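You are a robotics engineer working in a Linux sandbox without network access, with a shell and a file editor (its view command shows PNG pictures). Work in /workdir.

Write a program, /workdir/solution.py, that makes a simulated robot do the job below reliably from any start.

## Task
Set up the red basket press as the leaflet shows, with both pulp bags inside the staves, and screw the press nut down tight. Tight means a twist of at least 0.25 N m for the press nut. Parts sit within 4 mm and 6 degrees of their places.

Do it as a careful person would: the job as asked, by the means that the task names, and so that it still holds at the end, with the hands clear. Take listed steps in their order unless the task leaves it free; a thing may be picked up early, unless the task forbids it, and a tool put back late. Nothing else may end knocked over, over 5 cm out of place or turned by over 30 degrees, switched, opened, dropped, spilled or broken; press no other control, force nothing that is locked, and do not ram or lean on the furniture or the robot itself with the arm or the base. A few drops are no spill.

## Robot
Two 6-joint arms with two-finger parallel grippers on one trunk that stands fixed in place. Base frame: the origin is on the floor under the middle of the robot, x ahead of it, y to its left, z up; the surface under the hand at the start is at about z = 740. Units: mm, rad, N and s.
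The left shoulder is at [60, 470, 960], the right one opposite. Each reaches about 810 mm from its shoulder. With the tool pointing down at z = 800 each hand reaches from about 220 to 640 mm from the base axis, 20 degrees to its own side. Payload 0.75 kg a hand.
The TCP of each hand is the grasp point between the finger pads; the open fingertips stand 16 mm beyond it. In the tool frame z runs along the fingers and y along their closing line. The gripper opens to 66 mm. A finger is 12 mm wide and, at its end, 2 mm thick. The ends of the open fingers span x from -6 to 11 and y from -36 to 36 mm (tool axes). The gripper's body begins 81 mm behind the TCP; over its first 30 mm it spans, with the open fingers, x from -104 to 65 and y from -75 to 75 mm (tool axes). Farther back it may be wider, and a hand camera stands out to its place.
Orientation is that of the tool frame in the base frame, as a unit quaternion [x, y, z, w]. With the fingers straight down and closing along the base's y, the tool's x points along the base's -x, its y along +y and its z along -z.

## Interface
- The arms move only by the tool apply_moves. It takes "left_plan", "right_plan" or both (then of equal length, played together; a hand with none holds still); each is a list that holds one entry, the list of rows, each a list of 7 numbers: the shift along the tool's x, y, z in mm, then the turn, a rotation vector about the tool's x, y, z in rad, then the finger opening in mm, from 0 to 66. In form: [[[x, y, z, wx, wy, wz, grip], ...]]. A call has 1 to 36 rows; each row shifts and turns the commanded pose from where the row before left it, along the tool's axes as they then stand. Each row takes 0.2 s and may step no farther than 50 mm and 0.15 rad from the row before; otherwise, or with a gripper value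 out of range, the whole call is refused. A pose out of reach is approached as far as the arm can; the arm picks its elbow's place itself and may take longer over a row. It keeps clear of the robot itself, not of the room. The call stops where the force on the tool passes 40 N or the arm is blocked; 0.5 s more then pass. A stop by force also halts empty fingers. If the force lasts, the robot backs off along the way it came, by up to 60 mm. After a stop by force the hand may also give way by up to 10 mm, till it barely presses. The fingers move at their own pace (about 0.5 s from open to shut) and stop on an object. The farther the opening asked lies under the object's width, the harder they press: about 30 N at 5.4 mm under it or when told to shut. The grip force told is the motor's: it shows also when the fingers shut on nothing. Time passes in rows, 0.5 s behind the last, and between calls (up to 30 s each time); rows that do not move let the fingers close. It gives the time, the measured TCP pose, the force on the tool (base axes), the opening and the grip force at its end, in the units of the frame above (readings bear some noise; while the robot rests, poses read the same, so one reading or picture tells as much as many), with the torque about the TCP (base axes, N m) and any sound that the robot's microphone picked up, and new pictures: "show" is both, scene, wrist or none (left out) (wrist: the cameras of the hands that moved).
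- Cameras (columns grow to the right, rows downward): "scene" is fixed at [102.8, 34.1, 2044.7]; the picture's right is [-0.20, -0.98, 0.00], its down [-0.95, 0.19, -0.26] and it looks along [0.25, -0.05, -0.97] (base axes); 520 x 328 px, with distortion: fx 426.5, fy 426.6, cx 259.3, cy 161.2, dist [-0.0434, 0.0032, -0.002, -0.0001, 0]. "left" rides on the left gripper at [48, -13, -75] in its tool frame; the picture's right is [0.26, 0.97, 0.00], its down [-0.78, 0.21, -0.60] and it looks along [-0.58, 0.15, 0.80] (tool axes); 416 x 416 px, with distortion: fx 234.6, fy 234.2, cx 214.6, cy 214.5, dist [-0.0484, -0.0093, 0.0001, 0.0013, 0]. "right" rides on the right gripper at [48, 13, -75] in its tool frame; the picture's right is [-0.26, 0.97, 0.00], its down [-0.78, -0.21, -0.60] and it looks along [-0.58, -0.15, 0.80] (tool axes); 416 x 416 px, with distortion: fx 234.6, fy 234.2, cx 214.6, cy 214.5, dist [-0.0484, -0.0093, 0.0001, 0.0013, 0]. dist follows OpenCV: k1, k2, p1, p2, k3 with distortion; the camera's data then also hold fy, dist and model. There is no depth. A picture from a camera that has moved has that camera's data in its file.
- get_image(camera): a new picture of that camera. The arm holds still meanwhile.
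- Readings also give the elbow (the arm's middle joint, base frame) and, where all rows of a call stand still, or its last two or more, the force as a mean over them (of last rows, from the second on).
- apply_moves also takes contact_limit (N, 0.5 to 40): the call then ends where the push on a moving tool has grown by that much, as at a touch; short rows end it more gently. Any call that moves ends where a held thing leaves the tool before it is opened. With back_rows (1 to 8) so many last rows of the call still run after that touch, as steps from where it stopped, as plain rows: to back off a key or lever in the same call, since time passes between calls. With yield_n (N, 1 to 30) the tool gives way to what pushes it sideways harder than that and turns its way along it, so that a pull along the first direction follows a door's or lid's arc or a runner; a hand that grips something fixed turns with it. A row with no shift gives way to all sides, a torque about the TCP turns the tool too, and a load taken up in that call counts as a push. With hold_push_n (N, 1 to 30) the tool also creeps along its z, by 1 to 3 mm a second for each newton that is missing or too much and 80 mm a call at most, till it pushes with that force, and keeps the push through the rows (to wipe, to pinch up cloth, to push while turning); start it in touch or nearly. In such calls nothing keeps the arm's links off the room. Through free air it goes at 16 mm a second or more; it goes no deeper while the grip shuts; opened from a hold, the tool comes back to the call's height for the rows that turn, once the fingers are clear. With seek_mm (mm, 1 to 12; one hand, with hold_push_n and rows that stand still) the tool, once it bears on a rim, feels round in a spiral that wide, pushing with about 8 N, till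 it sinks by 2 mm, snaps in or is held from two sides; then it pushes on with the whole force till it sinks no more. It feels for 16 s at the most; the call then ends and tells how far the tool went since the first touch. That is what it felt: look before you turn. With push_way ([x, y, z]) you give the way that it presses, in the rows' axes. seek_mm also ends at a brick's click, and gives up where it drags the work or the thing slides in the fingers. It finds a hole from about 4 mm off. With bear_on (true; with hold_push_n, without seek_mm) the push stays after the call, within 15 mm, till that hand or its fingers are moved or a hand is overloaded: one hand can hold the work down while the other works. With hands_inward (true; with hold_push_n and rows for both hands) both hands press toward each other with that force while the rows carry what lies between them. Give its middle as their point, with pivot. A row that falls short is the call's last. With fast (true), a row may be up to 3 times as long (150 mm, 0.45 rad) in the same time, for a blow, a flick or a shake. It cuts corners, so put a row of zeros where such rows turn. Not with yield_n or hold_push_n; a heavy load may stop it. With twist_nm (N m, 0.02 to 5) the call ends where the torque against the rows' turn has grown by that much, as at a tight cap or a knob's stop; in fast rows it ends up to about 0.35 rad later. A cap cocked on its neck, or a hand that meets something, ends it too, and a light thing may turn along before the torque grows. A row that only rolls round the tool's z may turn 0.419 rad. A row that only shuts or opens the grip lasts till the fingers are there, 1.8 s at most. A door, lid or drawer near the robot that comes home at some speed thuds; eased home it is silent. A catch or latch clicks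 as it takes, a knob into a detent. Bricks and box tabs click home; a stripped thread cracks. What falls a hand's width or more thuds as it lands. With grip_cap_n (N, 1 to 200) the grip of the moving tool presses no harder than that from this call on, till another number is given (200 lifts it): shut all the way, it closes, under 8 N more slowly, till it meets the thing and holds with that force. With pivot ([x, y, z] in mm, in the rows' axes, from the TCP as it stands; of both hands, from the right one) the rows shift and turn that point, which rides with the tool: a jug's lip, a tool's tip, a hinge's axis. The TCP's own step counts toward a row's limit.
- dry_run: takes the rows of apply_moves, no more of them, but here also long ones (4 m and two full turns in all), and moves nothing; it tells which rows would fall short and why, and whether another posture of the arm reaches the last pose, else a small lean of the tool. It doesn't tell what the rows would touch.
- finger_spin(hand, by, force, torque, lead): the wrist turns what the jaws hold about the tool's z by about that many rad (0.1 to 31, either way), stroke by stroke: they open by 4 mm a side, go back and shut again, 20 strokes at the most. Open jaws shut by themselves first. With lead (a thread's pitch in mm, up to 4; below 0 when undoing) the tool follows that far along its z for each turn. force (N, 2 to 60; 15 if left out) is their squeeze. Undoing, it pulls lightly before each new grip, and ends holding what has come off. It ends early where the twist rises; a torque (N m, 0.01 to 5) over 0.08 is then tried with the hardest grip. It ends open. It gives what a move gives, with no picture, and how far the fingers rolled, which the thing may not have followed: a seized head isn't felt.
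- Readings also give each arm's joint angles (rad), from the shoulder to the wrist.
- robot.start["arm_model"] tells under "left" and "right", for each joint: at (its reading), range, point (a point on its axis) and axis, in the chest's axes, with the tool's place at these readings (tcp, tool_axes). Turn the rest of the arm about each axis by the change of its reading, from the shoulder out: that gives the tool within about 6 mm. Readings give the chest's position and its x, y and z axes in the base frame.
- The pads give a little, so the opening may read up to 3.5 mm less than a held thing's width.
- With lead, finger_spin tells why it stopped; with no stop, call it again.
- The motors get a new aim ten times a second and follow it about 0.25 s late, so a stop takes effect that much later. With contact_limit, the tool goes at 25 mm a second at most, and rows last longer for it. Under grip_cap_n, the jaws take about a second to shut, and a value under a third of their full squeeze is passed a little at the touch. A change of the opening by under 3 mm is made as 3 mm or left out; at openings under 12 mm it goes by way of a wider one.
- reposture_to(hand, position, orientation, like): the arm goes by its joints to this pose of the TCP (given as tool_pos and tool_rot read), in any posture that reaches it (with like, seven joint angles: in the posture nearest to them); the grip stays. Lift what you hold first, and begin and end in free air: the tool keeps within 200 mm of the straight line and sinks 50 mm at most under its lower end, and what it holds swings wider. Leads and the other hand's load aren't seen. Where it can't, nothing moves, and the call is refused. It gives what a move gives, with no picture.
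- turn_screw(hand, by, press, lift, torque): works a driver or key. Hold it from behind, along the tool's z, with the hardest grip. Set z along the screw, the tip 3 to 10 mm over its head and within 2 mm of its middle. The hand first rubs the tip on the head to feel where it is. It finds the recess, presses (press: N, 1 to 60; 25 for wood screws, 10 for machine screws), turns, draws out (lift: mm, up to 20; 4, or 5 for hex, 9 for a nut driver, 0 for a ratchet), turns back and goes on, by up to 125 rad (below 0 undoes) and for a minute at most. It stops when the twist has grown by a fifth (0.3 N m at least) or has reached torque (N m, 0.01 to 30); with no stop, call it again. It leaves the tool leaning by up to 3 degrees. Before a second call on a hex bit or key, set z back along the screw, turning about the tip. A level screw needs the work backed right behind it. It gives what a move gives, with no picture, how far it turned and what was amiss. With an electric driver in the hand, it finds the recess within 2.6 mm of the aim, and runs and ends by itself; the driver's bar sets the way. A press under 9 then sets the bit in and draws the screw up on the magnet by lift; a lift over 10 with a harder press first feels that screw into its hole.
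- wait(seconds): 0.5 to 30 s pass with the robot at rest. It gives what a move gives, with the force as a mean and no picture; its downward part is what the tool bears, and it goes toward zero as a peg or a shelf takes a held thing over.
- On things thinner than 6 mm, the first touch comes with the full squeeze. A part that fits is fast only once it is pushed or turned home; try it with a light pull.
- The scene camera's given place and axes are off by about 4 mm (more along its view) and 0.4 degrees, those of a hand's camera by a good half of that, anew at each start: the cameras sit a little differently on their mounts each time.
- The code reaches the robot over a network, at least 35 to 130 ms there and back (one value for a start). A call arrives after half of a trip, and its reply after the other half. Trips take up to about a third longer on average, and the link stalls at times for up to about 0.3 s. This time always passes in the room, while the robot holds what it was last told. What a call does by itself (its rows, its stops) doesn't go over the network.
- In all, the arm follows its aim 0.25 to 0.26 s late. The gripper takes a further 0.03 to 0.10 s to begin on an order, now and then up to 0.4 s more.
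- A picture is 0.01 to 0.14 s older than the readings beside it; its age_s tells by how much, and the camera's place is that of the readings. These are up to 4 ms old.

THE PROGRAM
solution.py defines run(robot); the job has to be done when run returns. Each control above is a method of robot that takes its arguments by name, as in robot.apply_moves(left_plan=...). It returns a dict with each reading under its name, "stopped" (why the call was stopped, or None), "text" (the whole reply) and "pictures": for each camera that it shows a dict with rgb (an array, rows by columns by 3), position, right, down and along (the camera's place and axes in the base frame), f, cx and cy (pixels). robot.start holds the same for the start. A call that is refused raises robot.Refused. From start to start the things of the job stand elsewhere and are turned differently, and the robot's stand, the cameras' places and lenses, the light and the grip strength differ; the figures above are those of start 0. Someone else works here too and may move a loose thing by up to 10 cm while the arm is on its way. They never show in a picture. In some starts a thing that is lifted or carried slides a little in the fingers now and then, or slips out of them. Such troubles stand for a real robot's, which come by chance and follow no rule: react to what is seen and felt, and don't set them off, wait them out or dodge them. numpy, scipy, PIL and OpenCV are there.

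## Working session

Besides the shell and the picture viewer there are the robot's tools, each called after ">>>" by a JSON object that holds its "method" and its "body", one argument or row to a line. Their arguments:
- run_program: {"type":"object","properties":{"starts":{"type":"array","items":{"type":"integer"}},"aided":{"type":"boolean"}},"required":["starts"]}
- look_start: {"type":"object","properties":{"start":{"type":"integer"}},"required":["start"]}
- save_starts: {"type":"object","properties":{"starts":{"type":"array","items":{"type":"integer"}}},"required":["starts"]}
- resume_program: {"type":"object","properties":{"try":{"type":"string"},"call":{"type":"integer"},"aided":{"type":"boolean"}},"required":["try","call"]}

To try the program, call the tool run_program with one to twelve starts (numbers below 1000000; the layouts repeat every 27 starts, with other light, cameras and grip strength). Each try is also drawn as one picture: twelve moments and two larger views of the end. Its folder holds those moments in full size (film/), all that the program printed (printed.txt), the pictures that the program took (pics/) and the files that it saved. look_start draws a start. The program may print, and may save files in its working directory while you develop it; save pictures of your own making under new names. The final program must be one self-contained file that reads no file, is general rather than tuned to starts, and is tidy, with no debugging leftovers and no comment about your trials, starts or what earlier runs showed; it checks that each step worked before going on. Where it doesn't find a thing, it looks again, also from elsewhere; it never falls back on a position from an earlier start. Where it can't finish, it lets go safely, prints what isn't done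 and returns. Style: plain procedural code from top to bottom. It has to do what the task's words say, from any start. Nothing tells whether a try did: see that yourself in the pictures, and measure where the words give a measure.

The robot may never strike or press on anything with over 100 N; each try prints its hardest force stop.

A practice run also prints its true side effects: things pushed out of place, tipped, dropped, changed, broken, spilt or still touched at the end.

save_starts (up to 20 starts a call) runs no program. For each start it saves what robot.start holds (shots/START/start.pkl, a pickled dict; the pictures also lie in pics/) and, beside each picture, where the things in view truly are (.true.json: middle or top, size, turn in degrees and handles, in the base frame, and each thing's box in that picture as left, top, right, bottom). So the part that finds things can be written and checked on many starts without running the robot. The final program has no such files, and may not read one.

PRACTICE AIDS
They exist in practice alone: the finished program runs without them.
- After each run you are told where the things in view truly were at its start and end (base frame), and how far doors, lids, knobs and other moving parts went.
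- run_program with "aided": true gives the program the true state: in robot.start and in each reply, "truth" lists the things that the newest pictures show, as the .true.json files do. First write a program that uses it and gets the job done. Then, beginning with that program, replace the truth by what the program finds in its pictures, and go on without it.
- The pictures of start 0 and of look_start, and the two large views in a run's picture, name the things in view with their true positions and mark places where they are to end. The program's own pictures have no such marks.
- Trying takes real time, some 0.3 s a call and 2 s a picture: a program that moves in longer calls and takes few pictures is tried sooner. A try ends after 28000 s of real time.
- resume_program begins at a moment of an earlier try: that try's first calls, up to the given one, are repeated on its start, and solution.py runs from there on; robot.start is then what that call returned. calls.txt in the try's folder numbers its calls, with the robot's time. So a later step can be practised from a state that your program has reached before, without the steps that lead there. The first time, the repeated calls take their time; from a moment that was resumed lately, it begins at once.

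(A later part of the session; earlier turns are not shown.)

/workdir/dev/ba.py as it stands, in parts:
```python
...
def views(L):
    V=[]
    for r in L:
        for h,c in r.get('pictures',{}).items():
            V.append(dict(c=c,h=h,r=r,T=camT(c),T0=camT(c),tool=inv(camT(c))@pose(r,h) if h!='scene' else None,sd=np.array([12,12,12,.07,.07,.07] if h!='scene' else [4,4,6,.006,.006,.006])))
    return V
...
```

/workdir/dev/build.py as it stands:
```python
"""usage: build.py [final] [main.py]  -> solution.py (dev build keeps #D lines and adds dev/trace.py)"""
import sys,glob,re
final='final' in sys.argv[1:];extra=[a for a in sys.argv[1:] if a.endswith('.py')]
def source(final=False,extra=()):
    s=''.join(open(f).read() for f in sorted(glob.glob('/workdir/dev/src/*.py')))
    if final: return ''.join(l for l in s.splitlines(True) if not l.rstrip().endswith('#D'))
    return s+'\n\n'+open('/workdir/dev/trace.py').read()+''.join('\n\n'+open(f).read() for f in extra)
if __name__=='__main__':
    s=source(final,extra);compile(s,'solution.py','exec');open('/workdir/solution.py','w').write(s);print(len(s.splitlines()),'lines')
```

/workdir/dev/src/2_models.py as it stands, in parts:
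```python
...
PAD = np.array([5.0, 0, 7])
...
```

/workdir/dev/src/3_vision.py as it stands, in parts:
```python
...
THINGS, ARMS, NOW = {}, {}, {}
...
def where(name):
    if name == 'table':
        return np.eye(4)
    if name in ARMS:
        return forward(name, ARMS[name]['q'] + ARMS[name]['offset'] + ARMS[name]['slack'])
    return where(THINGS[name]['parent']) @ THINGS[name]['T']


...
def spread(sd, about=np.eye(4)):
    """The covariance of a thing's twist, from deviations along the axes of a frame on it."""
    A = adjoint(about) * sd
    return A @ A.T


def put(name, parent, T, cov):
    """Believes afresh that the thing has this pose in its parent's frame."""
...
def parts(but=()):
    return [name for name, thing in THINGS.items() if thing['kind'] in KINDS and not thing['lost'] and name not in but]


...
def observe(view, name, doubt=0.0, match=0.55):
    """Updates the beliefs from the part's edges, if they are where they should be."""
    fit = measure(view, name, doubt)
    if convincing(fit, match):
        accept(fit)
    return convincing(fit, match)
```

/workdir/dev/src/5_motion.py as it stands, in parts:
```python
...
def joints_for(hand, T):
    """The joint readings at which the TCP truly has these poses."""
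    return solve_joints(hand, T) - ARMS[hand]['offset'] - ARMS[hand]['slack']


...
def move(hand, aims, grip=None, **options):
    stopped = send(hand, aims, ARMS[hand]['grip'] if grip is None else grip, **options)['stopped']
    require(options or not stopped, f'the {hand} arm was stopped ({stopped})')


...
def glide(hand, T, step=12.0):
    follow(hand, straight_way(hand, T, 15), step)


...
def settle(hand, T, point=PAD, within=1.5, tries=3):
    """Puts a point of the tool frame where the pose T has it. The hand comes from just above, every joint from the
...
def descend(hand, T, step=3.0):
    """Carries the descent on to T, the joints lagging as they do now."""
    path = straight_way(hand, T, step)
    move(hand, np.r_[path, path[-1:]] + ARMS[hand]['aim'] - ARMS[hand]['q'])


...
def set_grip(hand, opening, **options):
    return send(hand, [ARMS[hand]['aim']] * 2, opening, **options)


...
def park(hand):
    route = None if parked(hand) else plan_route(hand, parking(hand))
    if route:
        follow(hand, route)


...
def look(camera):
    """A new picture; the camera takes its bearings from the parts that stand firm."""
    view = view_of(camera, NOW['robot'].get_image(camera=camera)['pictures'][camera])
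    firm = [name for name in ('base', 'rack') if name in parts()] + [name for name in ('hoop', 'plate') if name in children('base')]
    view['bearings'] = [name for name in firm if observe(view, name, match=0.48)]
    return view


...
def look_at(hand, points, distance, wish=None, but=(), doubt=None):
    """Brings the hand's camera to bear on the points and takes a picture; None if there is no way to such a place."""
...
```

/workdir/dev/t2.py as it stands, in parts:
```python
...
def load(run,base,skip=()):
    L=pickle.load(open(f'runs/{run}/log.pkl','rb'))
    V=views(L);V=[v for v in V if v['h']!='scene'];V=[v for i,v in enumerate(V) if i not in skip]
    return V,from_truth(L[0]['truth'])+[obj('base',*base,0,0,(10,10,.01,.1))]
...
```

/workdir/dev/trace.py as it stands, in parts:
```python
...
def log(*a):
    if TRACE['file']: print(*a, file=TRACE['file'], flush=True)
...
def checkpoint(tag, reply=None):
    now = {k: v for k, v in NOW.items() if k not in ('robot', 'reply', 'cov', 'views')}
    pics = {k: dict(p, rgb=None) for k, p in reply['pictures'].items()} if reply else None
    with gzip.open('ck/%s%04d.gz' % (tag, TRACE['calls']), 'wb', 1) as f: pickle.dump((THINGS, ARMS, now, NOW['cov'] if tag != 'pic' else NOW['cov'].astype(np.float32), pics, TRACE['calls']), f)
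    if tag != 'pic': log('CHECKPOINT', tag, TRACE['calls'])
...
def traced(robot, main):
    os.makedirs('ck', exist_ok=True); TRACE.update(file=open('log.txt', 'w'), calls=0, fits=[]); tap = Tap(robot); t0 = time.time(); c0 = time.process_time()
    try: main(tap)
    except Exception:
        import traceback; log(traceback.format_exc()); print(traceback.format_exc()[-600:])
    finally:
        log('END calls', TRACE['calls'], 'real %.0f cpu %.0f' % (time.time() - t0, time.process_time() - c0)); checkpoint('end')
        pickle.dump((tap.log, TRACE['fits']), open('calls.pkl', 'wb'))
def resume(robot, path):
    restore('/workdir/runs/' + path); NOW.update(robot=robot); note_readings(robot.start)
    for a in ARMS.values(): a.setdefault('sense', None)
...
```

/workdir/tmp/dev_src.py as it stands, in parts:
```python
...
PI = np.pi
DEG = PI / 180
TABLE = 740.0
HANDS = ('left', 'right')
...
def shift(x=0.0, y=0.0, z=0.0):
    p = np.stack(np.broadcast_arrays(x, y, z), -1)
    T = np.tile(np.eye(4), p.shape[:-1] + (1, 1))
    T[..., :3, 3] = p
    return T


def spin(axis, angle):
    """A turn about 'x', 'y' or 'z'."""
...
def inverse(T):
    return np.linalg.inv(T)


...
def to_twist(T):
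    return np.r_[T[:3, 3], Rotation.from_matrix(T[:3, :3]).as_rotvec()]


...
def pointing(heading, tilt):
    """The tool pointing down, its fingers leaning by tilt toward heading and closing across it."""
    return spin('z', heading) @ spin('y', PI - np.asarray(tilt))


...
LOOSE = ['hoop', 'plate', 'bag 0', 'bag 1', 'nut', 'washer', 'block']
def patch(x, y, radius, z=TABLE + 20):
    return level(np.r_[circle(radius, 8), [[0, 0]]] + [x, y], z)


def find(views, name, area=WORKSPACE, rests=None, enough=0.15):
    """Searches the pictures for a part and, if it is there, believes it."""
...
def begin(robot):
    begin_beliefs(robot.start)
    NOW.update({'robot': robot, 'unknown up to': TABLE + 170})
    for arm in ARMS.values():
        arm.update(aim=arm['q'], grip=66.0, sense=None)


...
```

>>> {"method": "resume_program", "body": {
  "try": "runs/026_start1",
  "call": 752
}}

```text
start 1: the program ran to its end; ended at 1623 s after 27 calls; force stops 0; side effects: none; picture: runs/027_start1/film.png
truly, at the start (base frame, mm): oak stave middle [329.0, 205.0, 803.0], turned -94.0 degrees; oak stave middle [325.0, 155.0, 803.0], turned -94.0 degrees; oak stave middle [321.0, 105.0, 803.0], turned -94.0 degrees; oak stave middle [395.0, 200.0, 803.0], turned -94.0 degrees; oak stave middle [391.0, 150.0, 803.0], turned -94.0 degrees; oak stave middle [387.0, 100.0, 803.0], turned -94.0 degrees; oak stave middle [460.0, 195.0, 803.0], turned -94.0 degrees; oak stave middle [456.0, 145.0, 803.0], turned -94.0 degrees; oak stave middle [453.0, 95.0, 803.0], turned -94.0 degrees; oak stave middle [526.0, 190.0, 803.0], turned -94.0 degrees; oak stave middle [522.0, 140.0, 803.0], turned -94.0 degrees; oak stave middle [518.0, 90.0, 803.0],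 turned -94.0 degrees; pulp bag middle [352.0, -37.0, 775.0], turned 169.0 degrees; pulp bag middle [397.0, -171.0, 775.0], turned -94.0 degrees; iron hoop middle [511.0, -324.0, 751.0], turned -97.0 degrees; pressing plate middle [361.0, -298.0, 765.0], turned 69.0 degrees
truly, at the end (base frame, mm): oak stave middle [568.0, -72.0, 825.0], turned -60.0 degrees; oak stave middle [568.0, -128.0, 825.0], turned -120.0 degrees; oak stave middle [471.0, -72.0, 825.0], turned -120.0 degrees; oak stave middle [576.0, -100.0, 825.0], turned -90.0 degrees; oak stave middle [492.0, -52.0, 825.0], turned -150.0 degrees; oak stave middle [464.0, -100.0, 825.0], turned -90.0 degrees; oak stave middle [548.0, -51.0, 825.0], turned -30.0 degrees; oak stave middle [548.0, -148.0, 825.0], turned -150.0 degrees; oak stave middle [471.0, -128.0, 825.0], turned -60.0 degrees; oak stave middle [520.0, -44.0, 825.0], turned -180.0 degrees; oak stave middle [520.0, -156.0, 825.0], turned 180.0 degrees; oak stave middle [492.0, -149.0, 825.0], turned 149.0 degrees; pulp bag middle [494.0, -101.0, 805.0], turned 89.0 degrees; pulp bag middle [547.0, -97.0, 805.0], turned -88.0 degrees; iron hoop middle [520.0, -99.0, 872.0], turned 113.0 degrees; pressing plate middle [520.0, -99.0, 865.0], turned 8.0 degrees
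```

```bash
cd /workdir; grep -E "NUT|CMD|text|Trouble|Error|END" runs/027_start1/log.txt | sed 's/  */ /g; s/\[ /[/g; s/ \]/]/g; s/ sd .*//' | cut -c1-150; grep "move#" runs/027_start1/log.txt | sed 's/  */ /g' | cut -c1-70
```

```text
NUT [179.32 12.86] hand [0.3 0.2 179.1 0. -0.1 12.8] [-0.01, -0.09, -0.05] [1.8, 1.4, -2.7] 25.5
CMD -3 None
NUT [179.32 12.86] hand [0.5 0.6 179.3 -0.1 0.1 10.7] [0.04, 0.31, 0.31] [-2.4, -3.6, 4.3] 25.5
CMD -6 None
NUT [179.8 34.53] hand [0.7 0.9 180. 0. 0.1 7.7] [0.01, 0.35, 0.31] [-3.9, -3.7, 5.0] 25.8
CMD -9 None
NUT [179.95 35.19] hand [1. 1.2 180.9 0.1 0.1 4.8] [0.0, 0.33, 0.34] [-4.1, -3.3, 6.3] 26.2
CMD -12 None
NUT [180. 35.1] hand [2. 2. 181.7 -0.1 -0.3 1.4] [-0.02, 0.25, 0.24] [-2.5, -2.1, 6.1] 26.2
CMD -15 None
NUT [180.03 35.01] hand [2.7 2.4 182.1 -0. -0.5 -1.6] [0.01, 0.17, 0.14] [0.3, 0.3, 4.0] 26.2
CMD -18 stopped in row 3 (right hand): the held thing left the tool; the commanded pose is now the measured one
NUT [179.95 35.] hand [2.4 4.1 183.3 0.4 -0.7 -4.6] [0.0, 0.03, 0.02] [1.0, 0.7, 1.3] 0.0
CMD -21 None
NUT [180.03 35.04] hand [4. 0.8 182.4 0.3 -0.5 -8.3] [0.03, -0.01, 0.06] [0.6, 0.2, 2.3] 0.0
CMD -24 None
NUT [180.01 34.94] hand [3.4 -0.1 182. 0.3 -0.4 -11.1] [0.04, 0.01, -0.03] [0.9, 0.7, 0.9] 0.0
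CMD -27 None
NUT [179.98 34.8] hand [4.3 -1.4 182.5 0.1 -0.8 -14.2] [-0.02, -0.04, 0.04] [0.9, 0.2, 0.9] 0.0
CMD -30 None
NUT [179.99 34.9] hand [2.7 -1.8 182.4 0.2 -0.8 -17.1] [0.0, -0.04, 0.05] [-0.3, -1.0, -0.2] 0.0
CMD -33 None
NUT [179.97 34.95] hand [1.7 -3.5 181.8 -0.2 -0.4 -20.4] [0.03, 0.0, 0.04] [-2.2, -2.6, 0.4] 0.0
CMD -36 None
NUT [179.89 34.93] hand [1.1 -3.3 181.7 -0.1 -0.2 -23.4] [0.03, -0.02, 0.02] [-3.0, -1.8, -0.1] 0.0
NUT [179.89 34.95] hand [1. 0.3 184.5 0.5 -0.4 -23.4] [0.0, -0.02, -0.05] [-0.6, -1.3, 1.0] 65.7
END calls 779 real 57 cpu 4
 move#754 right 3 lag [ 3.3 -5.4 10.6 -9.8 -15.1 20.8] at [ 512.2 -105
 move#756 right 3 lag [ 3.9 -4.9 11.7 -16.8 -15.3 26.2] at [ 512.1 -10
 move#758 right 3 lag [ 5.1 -3.6 13.1 -25. -16.4 35.8] at [ 512.2 -104
 move#760 right 3 lag [-0.1 -4.3 15.1 -4.1 -9.6 13.3] at [ 512.8 -103.
 move#762 right 3 lag [-0. -4.5 15.6 -5. -6.8 16.4] at [ 513.1 -102.7 
 move#764 right 3 lag [-2.2 -2.4 12.4 -8.9 3.4 15.9] at [ 512.6 -100.9
 move#766 right 3 lag [ 2.7 -2.5 12.4 0.7 0.4 3.2] at [ 514.4 -103.9 9
 move#768 right 3 lag [ 4.8 -0.3 8.2 -7.3 -0.4 13. ] at [ 513.6 -104.9
 move#770 right 3 lag [ 4.1 1.9 3.6 11.1 4.7 -2.6] at [ 514.2 -105.8 9
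 move#772 right 3 lag [ 3.5 6.7 -4.8 8.5 8.6 -2. ] at [ 512.4 -106.1 9
 move#774 right 3 lag [ 3.3 7.3 -4.2 9.4 -2.7 -4.3] at [ 511.5 -107.4 
 move#776 right 3 lag [ 4.3 7.5 -3.2 -1.2 -4.5 3.6] at [ 511.1 -107.1 
 move#778 right 2 lag [-0.6 7.9 2.2 3.4 -1.7 -7.9] at [ 510.9 -103.9 9
```

```bash
cd /workdir; export OMP_NUM_THREADS=1 OPENBLAS_NUM_THREADS=1; cat > dev/m5.py <<'E'
def main(robot):
    resume(robot, '026_start1/ck/end0752.gz')
    name, hand = 'nut', 'right'
    tilt = 40 * DEG
    grip = shift(z=13.7) @ pointing(0, tilt) @ shift(*-PAD) @ shift(z=3)
    def see(turn=.05):
        observe(look(hand), name, spread([.1, .1, .3, .002, .002, turn]))
        r = NOW['reply']; log('NUT', (to_twist(THINGS[name]['T']) * [1, 1, 1, 57.3, 57.3, 57.3])[[2, 5]], 'hand', (to_twist(inverse(where('base')) @ where(hand) @ inverse(grip)) * [1, 1, 1, 57.3, 57.3, 57.3]).round(1), r['right_torque'], r['right_ft_force'], r['right_finger_gap'])
    set_grip(hand, 66)
    put(name, 'base', shift(z=180) @ spin('z', 35 * DEG), spread([.4, .4, 1, .01, .01, .1]))
    glide(hand, shift(z=25) @ where(hand))
    glide(hand, shift(z=25) @ where(name) @ grip)
    see()
    settle(hand, shift(z=16) @ where(name) @ grip, within=1); see()
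    descend(hand, where(name) @ grip, 5); see()
    set_grip(hand, 0); see()
    T0 = where(hand); axis = where('base')
    for k in range(1, 13):
        T = axis @ spin('z', -k * 3 * DEG) @ inverse(axis) @ T0
        move(hand, joints_for(hand, np.array([T, T, T])), twist_nm=3); log('CMD', -k * 3, NOW['reply']['stopped'])
        see()
        if abs(NOW['reply']['right_torque'][2]) > 1.2 or ARMS[hand]['gap'] < 50: break
    set_grip(hand, 66); see()
def run(robot): traced(robot, main)
E
python dev/build.py dev/m5.py
```

```text
1663 lines
```

>>> {"method": "resume_program", "body": {
  "try": "runs/026_start1",
  "call": 752
}}

```text
start 1: the program ran to its end; ended at 1630 s after 32 calls; force stops 0; side effects: none; picture: runs/028_start1/film.png
truly, at the start (base frame, mm): oak stave middle [329.0, 205.0, 803.0], turned -94.0 degrees; oak stave middle [325.0, 155.0, 803.0], turned -94.0 degrees; oak stave middle [321.0, 105.0, 803.0], turned -94.0 degrees; oak stave middle [395.0, 200.0, 803.0], turned -94.0 degrees; oak stave middle [391.0, 150.0, 803.0], turned -94.0 degrees; oak stave middle [387.0, 100.0, 803.0], turned -94.0 degrees; oak stave middle [460.0, 195.0, 803.0], turned -94.0 degrees; oak stave middle [456.0, 145.0, 803.0], turned -94.0 degrees; oak stave middle [453.0, 95.0, 803.0], turned -94.0 degrees; oak stave middle [526.0, 190.0, 803.0], turned -94.0 degrees; oak stave middle [522.0, 140.0, 803.0], turned -94.0 degrees; oak stave middle [518.0, 90.0, 803.0], turned -94.0 degrees; pulp bag middle [352.0, -37.0, 775.0], turned 169.0 degrees; pulp bag middle [397.0, -171.0, 775.0], turned -94.0 degrees; iron hoop middle [511.0, -324.0, 751.0], turned -97.0 degrees; pressing plate middle [361.0, -298.0, 765.0],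 turned 69.0 degrees
truly, at the end (base frame, mm): oak stave middle [568.0, -72.0, 825.0], turned -60.0 degrees; oak stave middle [568.0, -128.0, 825.0], turned -120.0 degrees; oak stave middle [576.0, -100.0, 825.0], turned -90.0 degrees; oak stave middle [492.0, -52.0, 825.0], turned -150.0 degrees; oak stave middle [464.0, -100.0, 825.0], turned -90.0 degrees; oak stave middle [548.0, -51.0, 825.0], turned -30.0 degrees; oak stave middle [548.0, -148.0, 825.0], turned -150.0 degrees; oak stave middle [471.0, -128.0, 825.0], turned -60.0 degrees; oak stave middle [520.0, -44.0, 825.0], turned -180.0 degrees; oak stave middle [520.0, -156.0, 825.0], turned 180.0 degrees; oak stave middle [492.0, -149.0, 825.0], turned 149.0 degrees; pulp bag middle [494.0, -101.0, 805.0], turned 89.0 degrees; iron hoop middle [520.0, -99.0, 872.0], turned 113.0 degrees; pressing plate middle [520.0, -99.0, 865.0], turned 8.0 degrees; pressing block middle [521.0, -100.0, 902.0], turned 90.0 degrees; thrust washer middle [520.0, -99.0, 917.0], turned 83.0 degrees
```

```bash
cd /workdir; grep -E "NUT|CMD.*stop|text|Trouble|Error|END|settle" runs/028_start1/log.txt | sed 's/  */ /g; s/\[ /[/g; s/ \]/]/g; s/ sd .*//' | cut -c1-150; grep "move#" runs/028_start1/log.txt | sed 's/  */ /g' | cut -c1-60 | tail -13;  python dev/ov.py 028 -s 1.5 -c 6 -z nut -w 170 -raw 1
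```

```text
NUT [179.78 35.39] hand [1.3 -2.6 206.2 0.1 -0.1 34.9] [0.01, -0.01, 0.06] [-0.2, 0.1, 0.8] 65.4
 settle right 0 [1.17 0.42 1.44]
 settle right 1 [1.39 -1.03 -1.2]
 settle right 2 [0.41 -1.18 -0.29]
NUT [179.88 35.36] hand [-0.1 1.1 195.9 0.1 -0.5 35.8] [-0.03, 0.01, 0.01] [0.3, 0.4, 1.2] 65.4
NUT [179.81 35.67] hand [-0.4 0.4 179.4 0.3 -0.6 35.4] [-0.04, 0.06, 0.02] [0.5, -0.2, 1.7] 65.4
NUT [179.76 35.78] hand [-0.1 -0.4 178.1 0.2 -0.4 35.2] [-0.04, 0.05, -0.07] [0.4, -0.7, 0.7] 58.1
NUT [179.76 35.68] hand [0. -0.8 177.7 -0. -0.7 32.2] [0.21, 0.07, 0.31] [6.5, 3.7, -5.3] 57.8
NUT [179.71 35.65] hand [-0.3 -1.3 177. -0.1 -0.5 29.1] [0.28, 0.11, 0.31] [6.2, 4.1, -5.5] 57.8
NUT [179.71 35.55] hand [-1.4 -1.8 176.7 0.1 -0.3 25.7] [-0.01, -0.07, -0.29] [4.7, 4.0, -5.7] 57.8
NUT [179.7 35.89] hand [-2.6 -2.2 176.7 -0.1 0. 23.5] [-0.03, 0.01, 0.05] [-0.5, -0.2, -3.2] 57.4
NUT [179.73 35.46] hand [-3.1 -2.2 176.9 -0.4 0. 19.9] [0.07, 0.01, 0.1] [-1.6, -2.3, -2.6] 56.6
NUT [179.74 35.46] hand [-3.6 -1.8 176.4 0. -0.2 16.7] [0.0, -0.02, -0.08] [-1.3, -0.7, -1.0] 55.1
NUT [179.77 35.62] hand [-3.4 -1.4 176.1 -0.2 -0.4 13.9] [0.18, 0.1, 0.07] [0.7, -0.9, 0.2] 53.6
NUT [179.8 35.94] hand [-2.9 -1.1 176.2 -0.1 -0.3 11.4] [0.14, 0.06, 0.13] [-0.1, -0.8, -0.4] 52.8
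NUT [179.79 37.81] hand [-6.8 3.8 176.5 -0. -0.1 8.7] [0.02, 0.02, 0.12] [-1.9, 0.7, -0.4] 40.7
NUT [179.83 37.77] hand [-4.8 2.2 177.4 -0.3 -0.4 8.5] [0.01, 0.06, 0.02] [-0.6, -1.0, 0.0] 65.7
END calls 784 real 68 cpu 4
 move#759 right 7 lag [-3.8 13.6 7.5 12.6 -6.9 -7.6] at [ 51
 move#761 right 5 lag [-4.6 15.3 0.8 12.6 2. -8.7] at [ 513.
 move#763 right 2 lag [ -4.3 13.2 0.9 16.2 0.8 -13.7] at [ 5
 move#765 right 3 lag [ -1.3 1.4 -4.3 14.6 4.9 -11.5] at [ 5
 move#767 right 3 lag [ -1.4 0.2 -4.5 13.2 1.7 -13.5] at [ 5
 move#769 right 3 lag [ -1.8 1.5 -6.3 12.2 -3.6 -19.6] at [ 
 move#771 right 3 lag [ 0.4 4.1 -8.2 -8. -2.1 11.1] at [ 512
 move#773 right 3 lag [ -3.7 3. -5. 4. -13.6 -6.4] at [ 511.
 move#775 right 3 lag [ -5.1 5. -12.3 12.6 -4.2 -23.6] at [ 
 move#777 right 3 lag [ -6.2 3.9 -13.3 16.1 -2.3 -21.3] at [
 move#779 right 3 lag [ -2.5 3.9 -11.7 0.8 2.7 -2.3] at [ 51
 move#781 right 3 lag [-13.1 2. -5.9 -3.1 -3.8 -2.2] at [507
 move#783 right 2 lag [-11. 1.5 -4.7 7.5 -6. -6. ] at [ 509.
```

View /workdir/tmp/m.png

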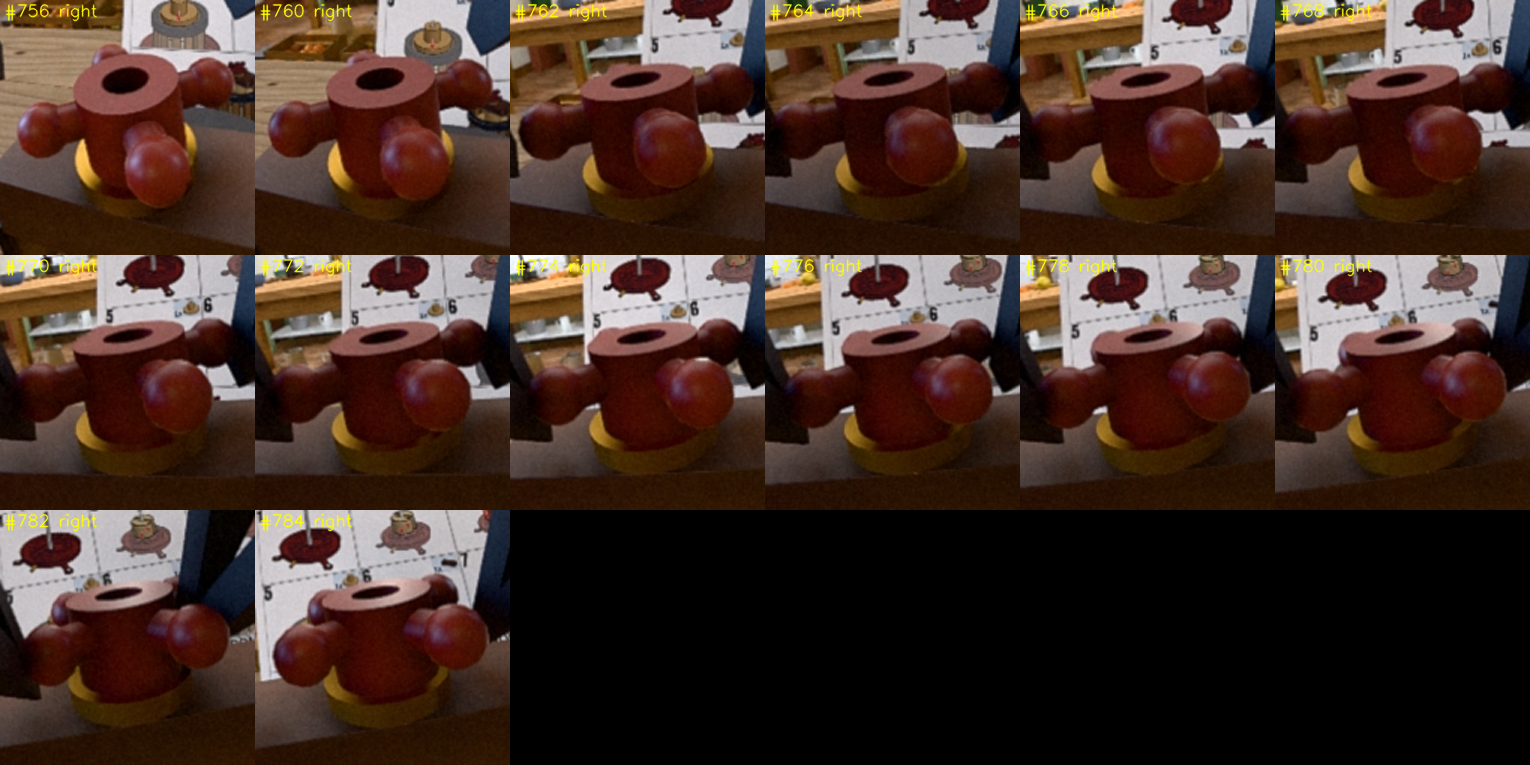

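```bash
cd /workdir; export OMP_NUM_THREADS=1 OPENBLAS_NUM_THREADS=1; cat > dev/m5.py <<'E'
def main(robot):
    resume(robot, '026_start1/ck/end0752.gz')
    name, hand = 'nut', 'right'
    tilt = 40 * DEG
    grip = shift(z=13.7) @ pointing(18 * DEG - PI / 2, tilt) @ shift(*-PAD) @ shift(z=4)
    def see(turn=.05):
        observe(look(hand), name, spread([.1, .1, .3, .002, .002, turn]))
        r = NOW['reply']; log('NUT', (to_twist(THINGS[name]['T']) * [1, 1, 1, 57.3, 57.3, 57.3])[[2, 5]], 'hand', (to_twist(inverse(where('base')) @ where(hand) @ inverse(grip)) * [1, 1, 1, 57.3, 57.3, 57.3]).round(1), r['right_torque'], r['right_ft_force'], r['right_finger_gap'])
    grip = spin('z', PI / 2) @ grip
    set_grip(hand, 66)
    put(name, 'base', shift(z=180) @ spin('z', 35 * DEG), spread([.4, .4, 1, .01, .01, .1]))
    glide(hand, shift(z=25) @ where(hand))
    glide(hand, shift(z=25) @ where(name) @ grip)
    see()
    for twist in (0.4, 0.5, 0.7, 1.0):
        settle(hand, shift(z=16) @ where(name) @ grip, within=1)
        descend(hand, where(name) @ grip, 5)
        set_grip(hand, 0); log('shut', NOW['reply']['right_torque'], ARMS[hand]['gap'])
        T0 = where(hand); axis = where('base')
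        T = axis @ spin('z', -np.linspace(0, 22, 12)[1:] * DEG) @ inverse(axis) @ T0
        move(hand, joints_for(hand, T), twist_nm=twist); log('CMD', twist, NOW['reply']['stopped'], NOW['reply']['right_torque'], ARMS[hand]['gap'], (to_twist(inverse(where('base')) @ where(hand) @ inverse(grip)) * [1, 1, 1, 57.3, 57.3, 57.3]).round(1))
        set_grip(hand, 66); see()
        glide(hand, shift(z=20) @ where(hand))
def run(robot): traced(robot, main)
E
python dev/build.py dev/m5.py
```

```text
1663 lines
```

>>> {"method": "resume_program", "body": {
  "try": "runs/026_start1",
  "call": 752
}}

```text
start 1: the program ran to its end; ended at 1660 s after 36 calls; force stops 0; side effects: none; picture: runs/029_start1/film.png
truly, at the start (base frame, mm): oak stave middle [329.0, 205.0, 803.0], turned -94.0 degrees; oak stave middle [325.0, 155.0, 803.0], turned -94.0 degrees; oak stave middle [321.0, 105.0, 803.0], turned -94.0 degrees; oak stave middle [395.0, 200.0, 803.0], turned -94.0 degrees; oak stave middle [391.0, 150.0, 803.0], turned -94.0 degrees; oak stave middle [387.0, 100.0, 803.0], turned -94.0 degrees; oak stave middle [460.0, 195.0, 803.0], turned -94.0 degrees; oak stave middle [456.0, 145.0, 803.0], turned -94.0 degrees; oak stave middle [453.0, 95.0, 803.0], turned -94.0 degrees; oak stave middle [526.0, 190.0, 803.0], turned -94.0 degrees; oak stave middle [522.0, 140.0, 803.0], turned -94.0 degrees; oak stave middle [518.0, 90.0, 803.0], turned -94.0 degrees; pulp bag middle [352.0, -37.0, 775.0], turned 169.0 degrees; pulp bag middle [397.0, -171.0, 775.0], turned -94.0 degrees; iron hoop middle [511.0, -324.0, 751.0], turned -97.0 degrees; pressing plate middle [361.0, -298.0, 765.0], turned 69.0 degrees
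truly, at the end (base frame, mm): oak stave middle [576.0, -100.0, 825.0], turned -90.0 degrees; oak stave middle [492.0, -52.0, 825.0], turned -150.0 degrees; oak stave middle [548.0, -148.0, 825.0], turned -150.0 degrees; oak stave middle [520.0, -44.0, 825.0], turned -180.0 degrees; oak stave middle [520.0, -156.0, 825.0], turned 180.0 degrees; oak stave middle [492.0, -149.0, 825.0], turned 149.0 degrees; iron hoop middle [520.0, -99.0, 872.0], turned 113.0 degrees; pressing plate middle [520.0, -99.0, 865.0], turned 8.0 degrees; pressing block middle [521.0, -100.0, 902.0], turned 90.0 degrees; thrust washer middle [520.0, -99.0, 917.0], turned 83.0 degrees; press nut middle [520.0, -100.0, 931.0], turned -57.0 degrees; leaflet middle [789.0, -199.0, 873.0], turned -90.0 degrees; pusher block middle [360.0, 525.0, 755.0], turned -90.0 degrees; stave holder middle [421.0, 148.0, 755.0], turned -95.0 degrees; wing nut middle [445.0, 515.0, 751.0], turned -90.0 degrees; wing nut middle [510.0, 515.0, 751.0], turned -90.0 degrees
```

```bash
cd /workdir; grep -E "NUT|CMD|shut|text|Trouble|Error|END" runs/029_start1/log.txt | sed 's/  */ /g; s/\[ /[/g; s/ \]/]/g; s/ sd .*//; s/(right hand).*measured one//' | cut -c1-150; python - <<'E'
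import pickle
log,f=pickle.load(open('/workdir/runs/029_start1/calls.pkl','rb'))
print([r['text'] for c,n,k,r in log if r['stopped']][0][:900])
E
```

```text
NUT [179.9 35.63] hand [0.2 -1.6 204.3 -0.2 0.1 34.7] [-0.01, 0.02, 0.07] [0.9, 0.9, 0.8] 65.4
shut [0.0, 0.18, 0.21] 55.9
CMD 0.4 None [0.09, 0.02, 0.24] 56.6 [2.4 1.3 177.8 -0.1 -0.2 13.8]
NUT [179.86 34.89] hand [2.7 1.1 177.5 -0.1 -0.3 13.6] [-0.04, -0.01, 0.08] [2.2, 0.8, -0.1] 66.1
shut [0.07, -0.03, 0.1] 55.9
CMD 0.5 None [0.14, 0.03, 0.28] 57.0 [1.5 0.8 177.8 -0.1 -0.7 13.7]
NUT [179.84 33.3] hand [2.4 -0.7 177.6 -0. -0.5 12.9] [0.01, -0.01, 0.04] [1.4, 0.5, -0.2] 66.1
shut [-0.08, 0.04, 0.24] 55.9
CMD 0.7 None [0.14, 0.08, 0.31] 57.4 [0.9 0. 178.8 -0.6 -0.2 12.1]
NUT [179.85 33.43] hand [1. -0. 178.6 -0.5 -0.1 12.] [0.0, -0.02, 0.01] [0.3, 1.4, -1.0] 66.1
shut [0.05, -0.05, 0.06] 55.5
CMD 1.0 None [0.13, 0.05, 0.26] 57.0 [1.7 0.5 178.2 -0.1 -0.4 12.2]
NUT [179.86 33.13] hand [1.4 0. 177.6 -0.2 -0.3 12.1] [0.02, -0.06, 0.03] [-0.4, 0.2, 0.9] 66.1
END calls 788 real 81 cpu 2Traceback (most recent call last):
  File "<stdin>", line 3, in <module>
IndexError: list index out of range
```

```bash
cd /workdir; export OMP_NUM_THREADS=1 OPENBLAS_NUM_THREADS=1; cat > dev/m1.py <<'E'
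def main(robot):
    begin(robot)
    for hand in HANDS:
        park(hand)
    scene = look('scene'); views = [scene]
    def save():
        pickle.dump([{k: (v.astype(np.uint8) if k == 'rgb' else v) for k, v in w.items() if isinstance(k, str) and k not in ('linear', 'maps', 'tones')} for w in views], open('views.pkl', 'wb'))
    save()
    find([scene], 'leaflet', (550, 950, -400, 300))
    for name in ('base', 'rack'):
        if find([scene], name, enough=0.06):
            observe(scene, name)
    spots = {'left': [(400, 150)], 'right': [(380, -130), (400, -400), (630, -380)]}
    for hand in HANDS:
        for distance, wish in ((380, (0, 0.2, 0)), (300, (0.7, 0.5, -0.8)), (260, (-0.7, 0.6, 0.8))):
            view = look_at(hand, patch(*where('base')[:2, 3], 90, TABLE + 50), distance, wish, ['base'])
        for spot in spots[hand]:
            view = look_at(hand, patch(*spot, 150), 400, (0, -0.1, 0), parts())
            if view:
                views.append(view)
        park(hand)
    checkpoint('survey'); save()
    for name in LOOSE: find(views, name)
def run(robot): traced(robot, main)
E
python dev/build.py dev/m1.py
```

```text
1663 lines
```

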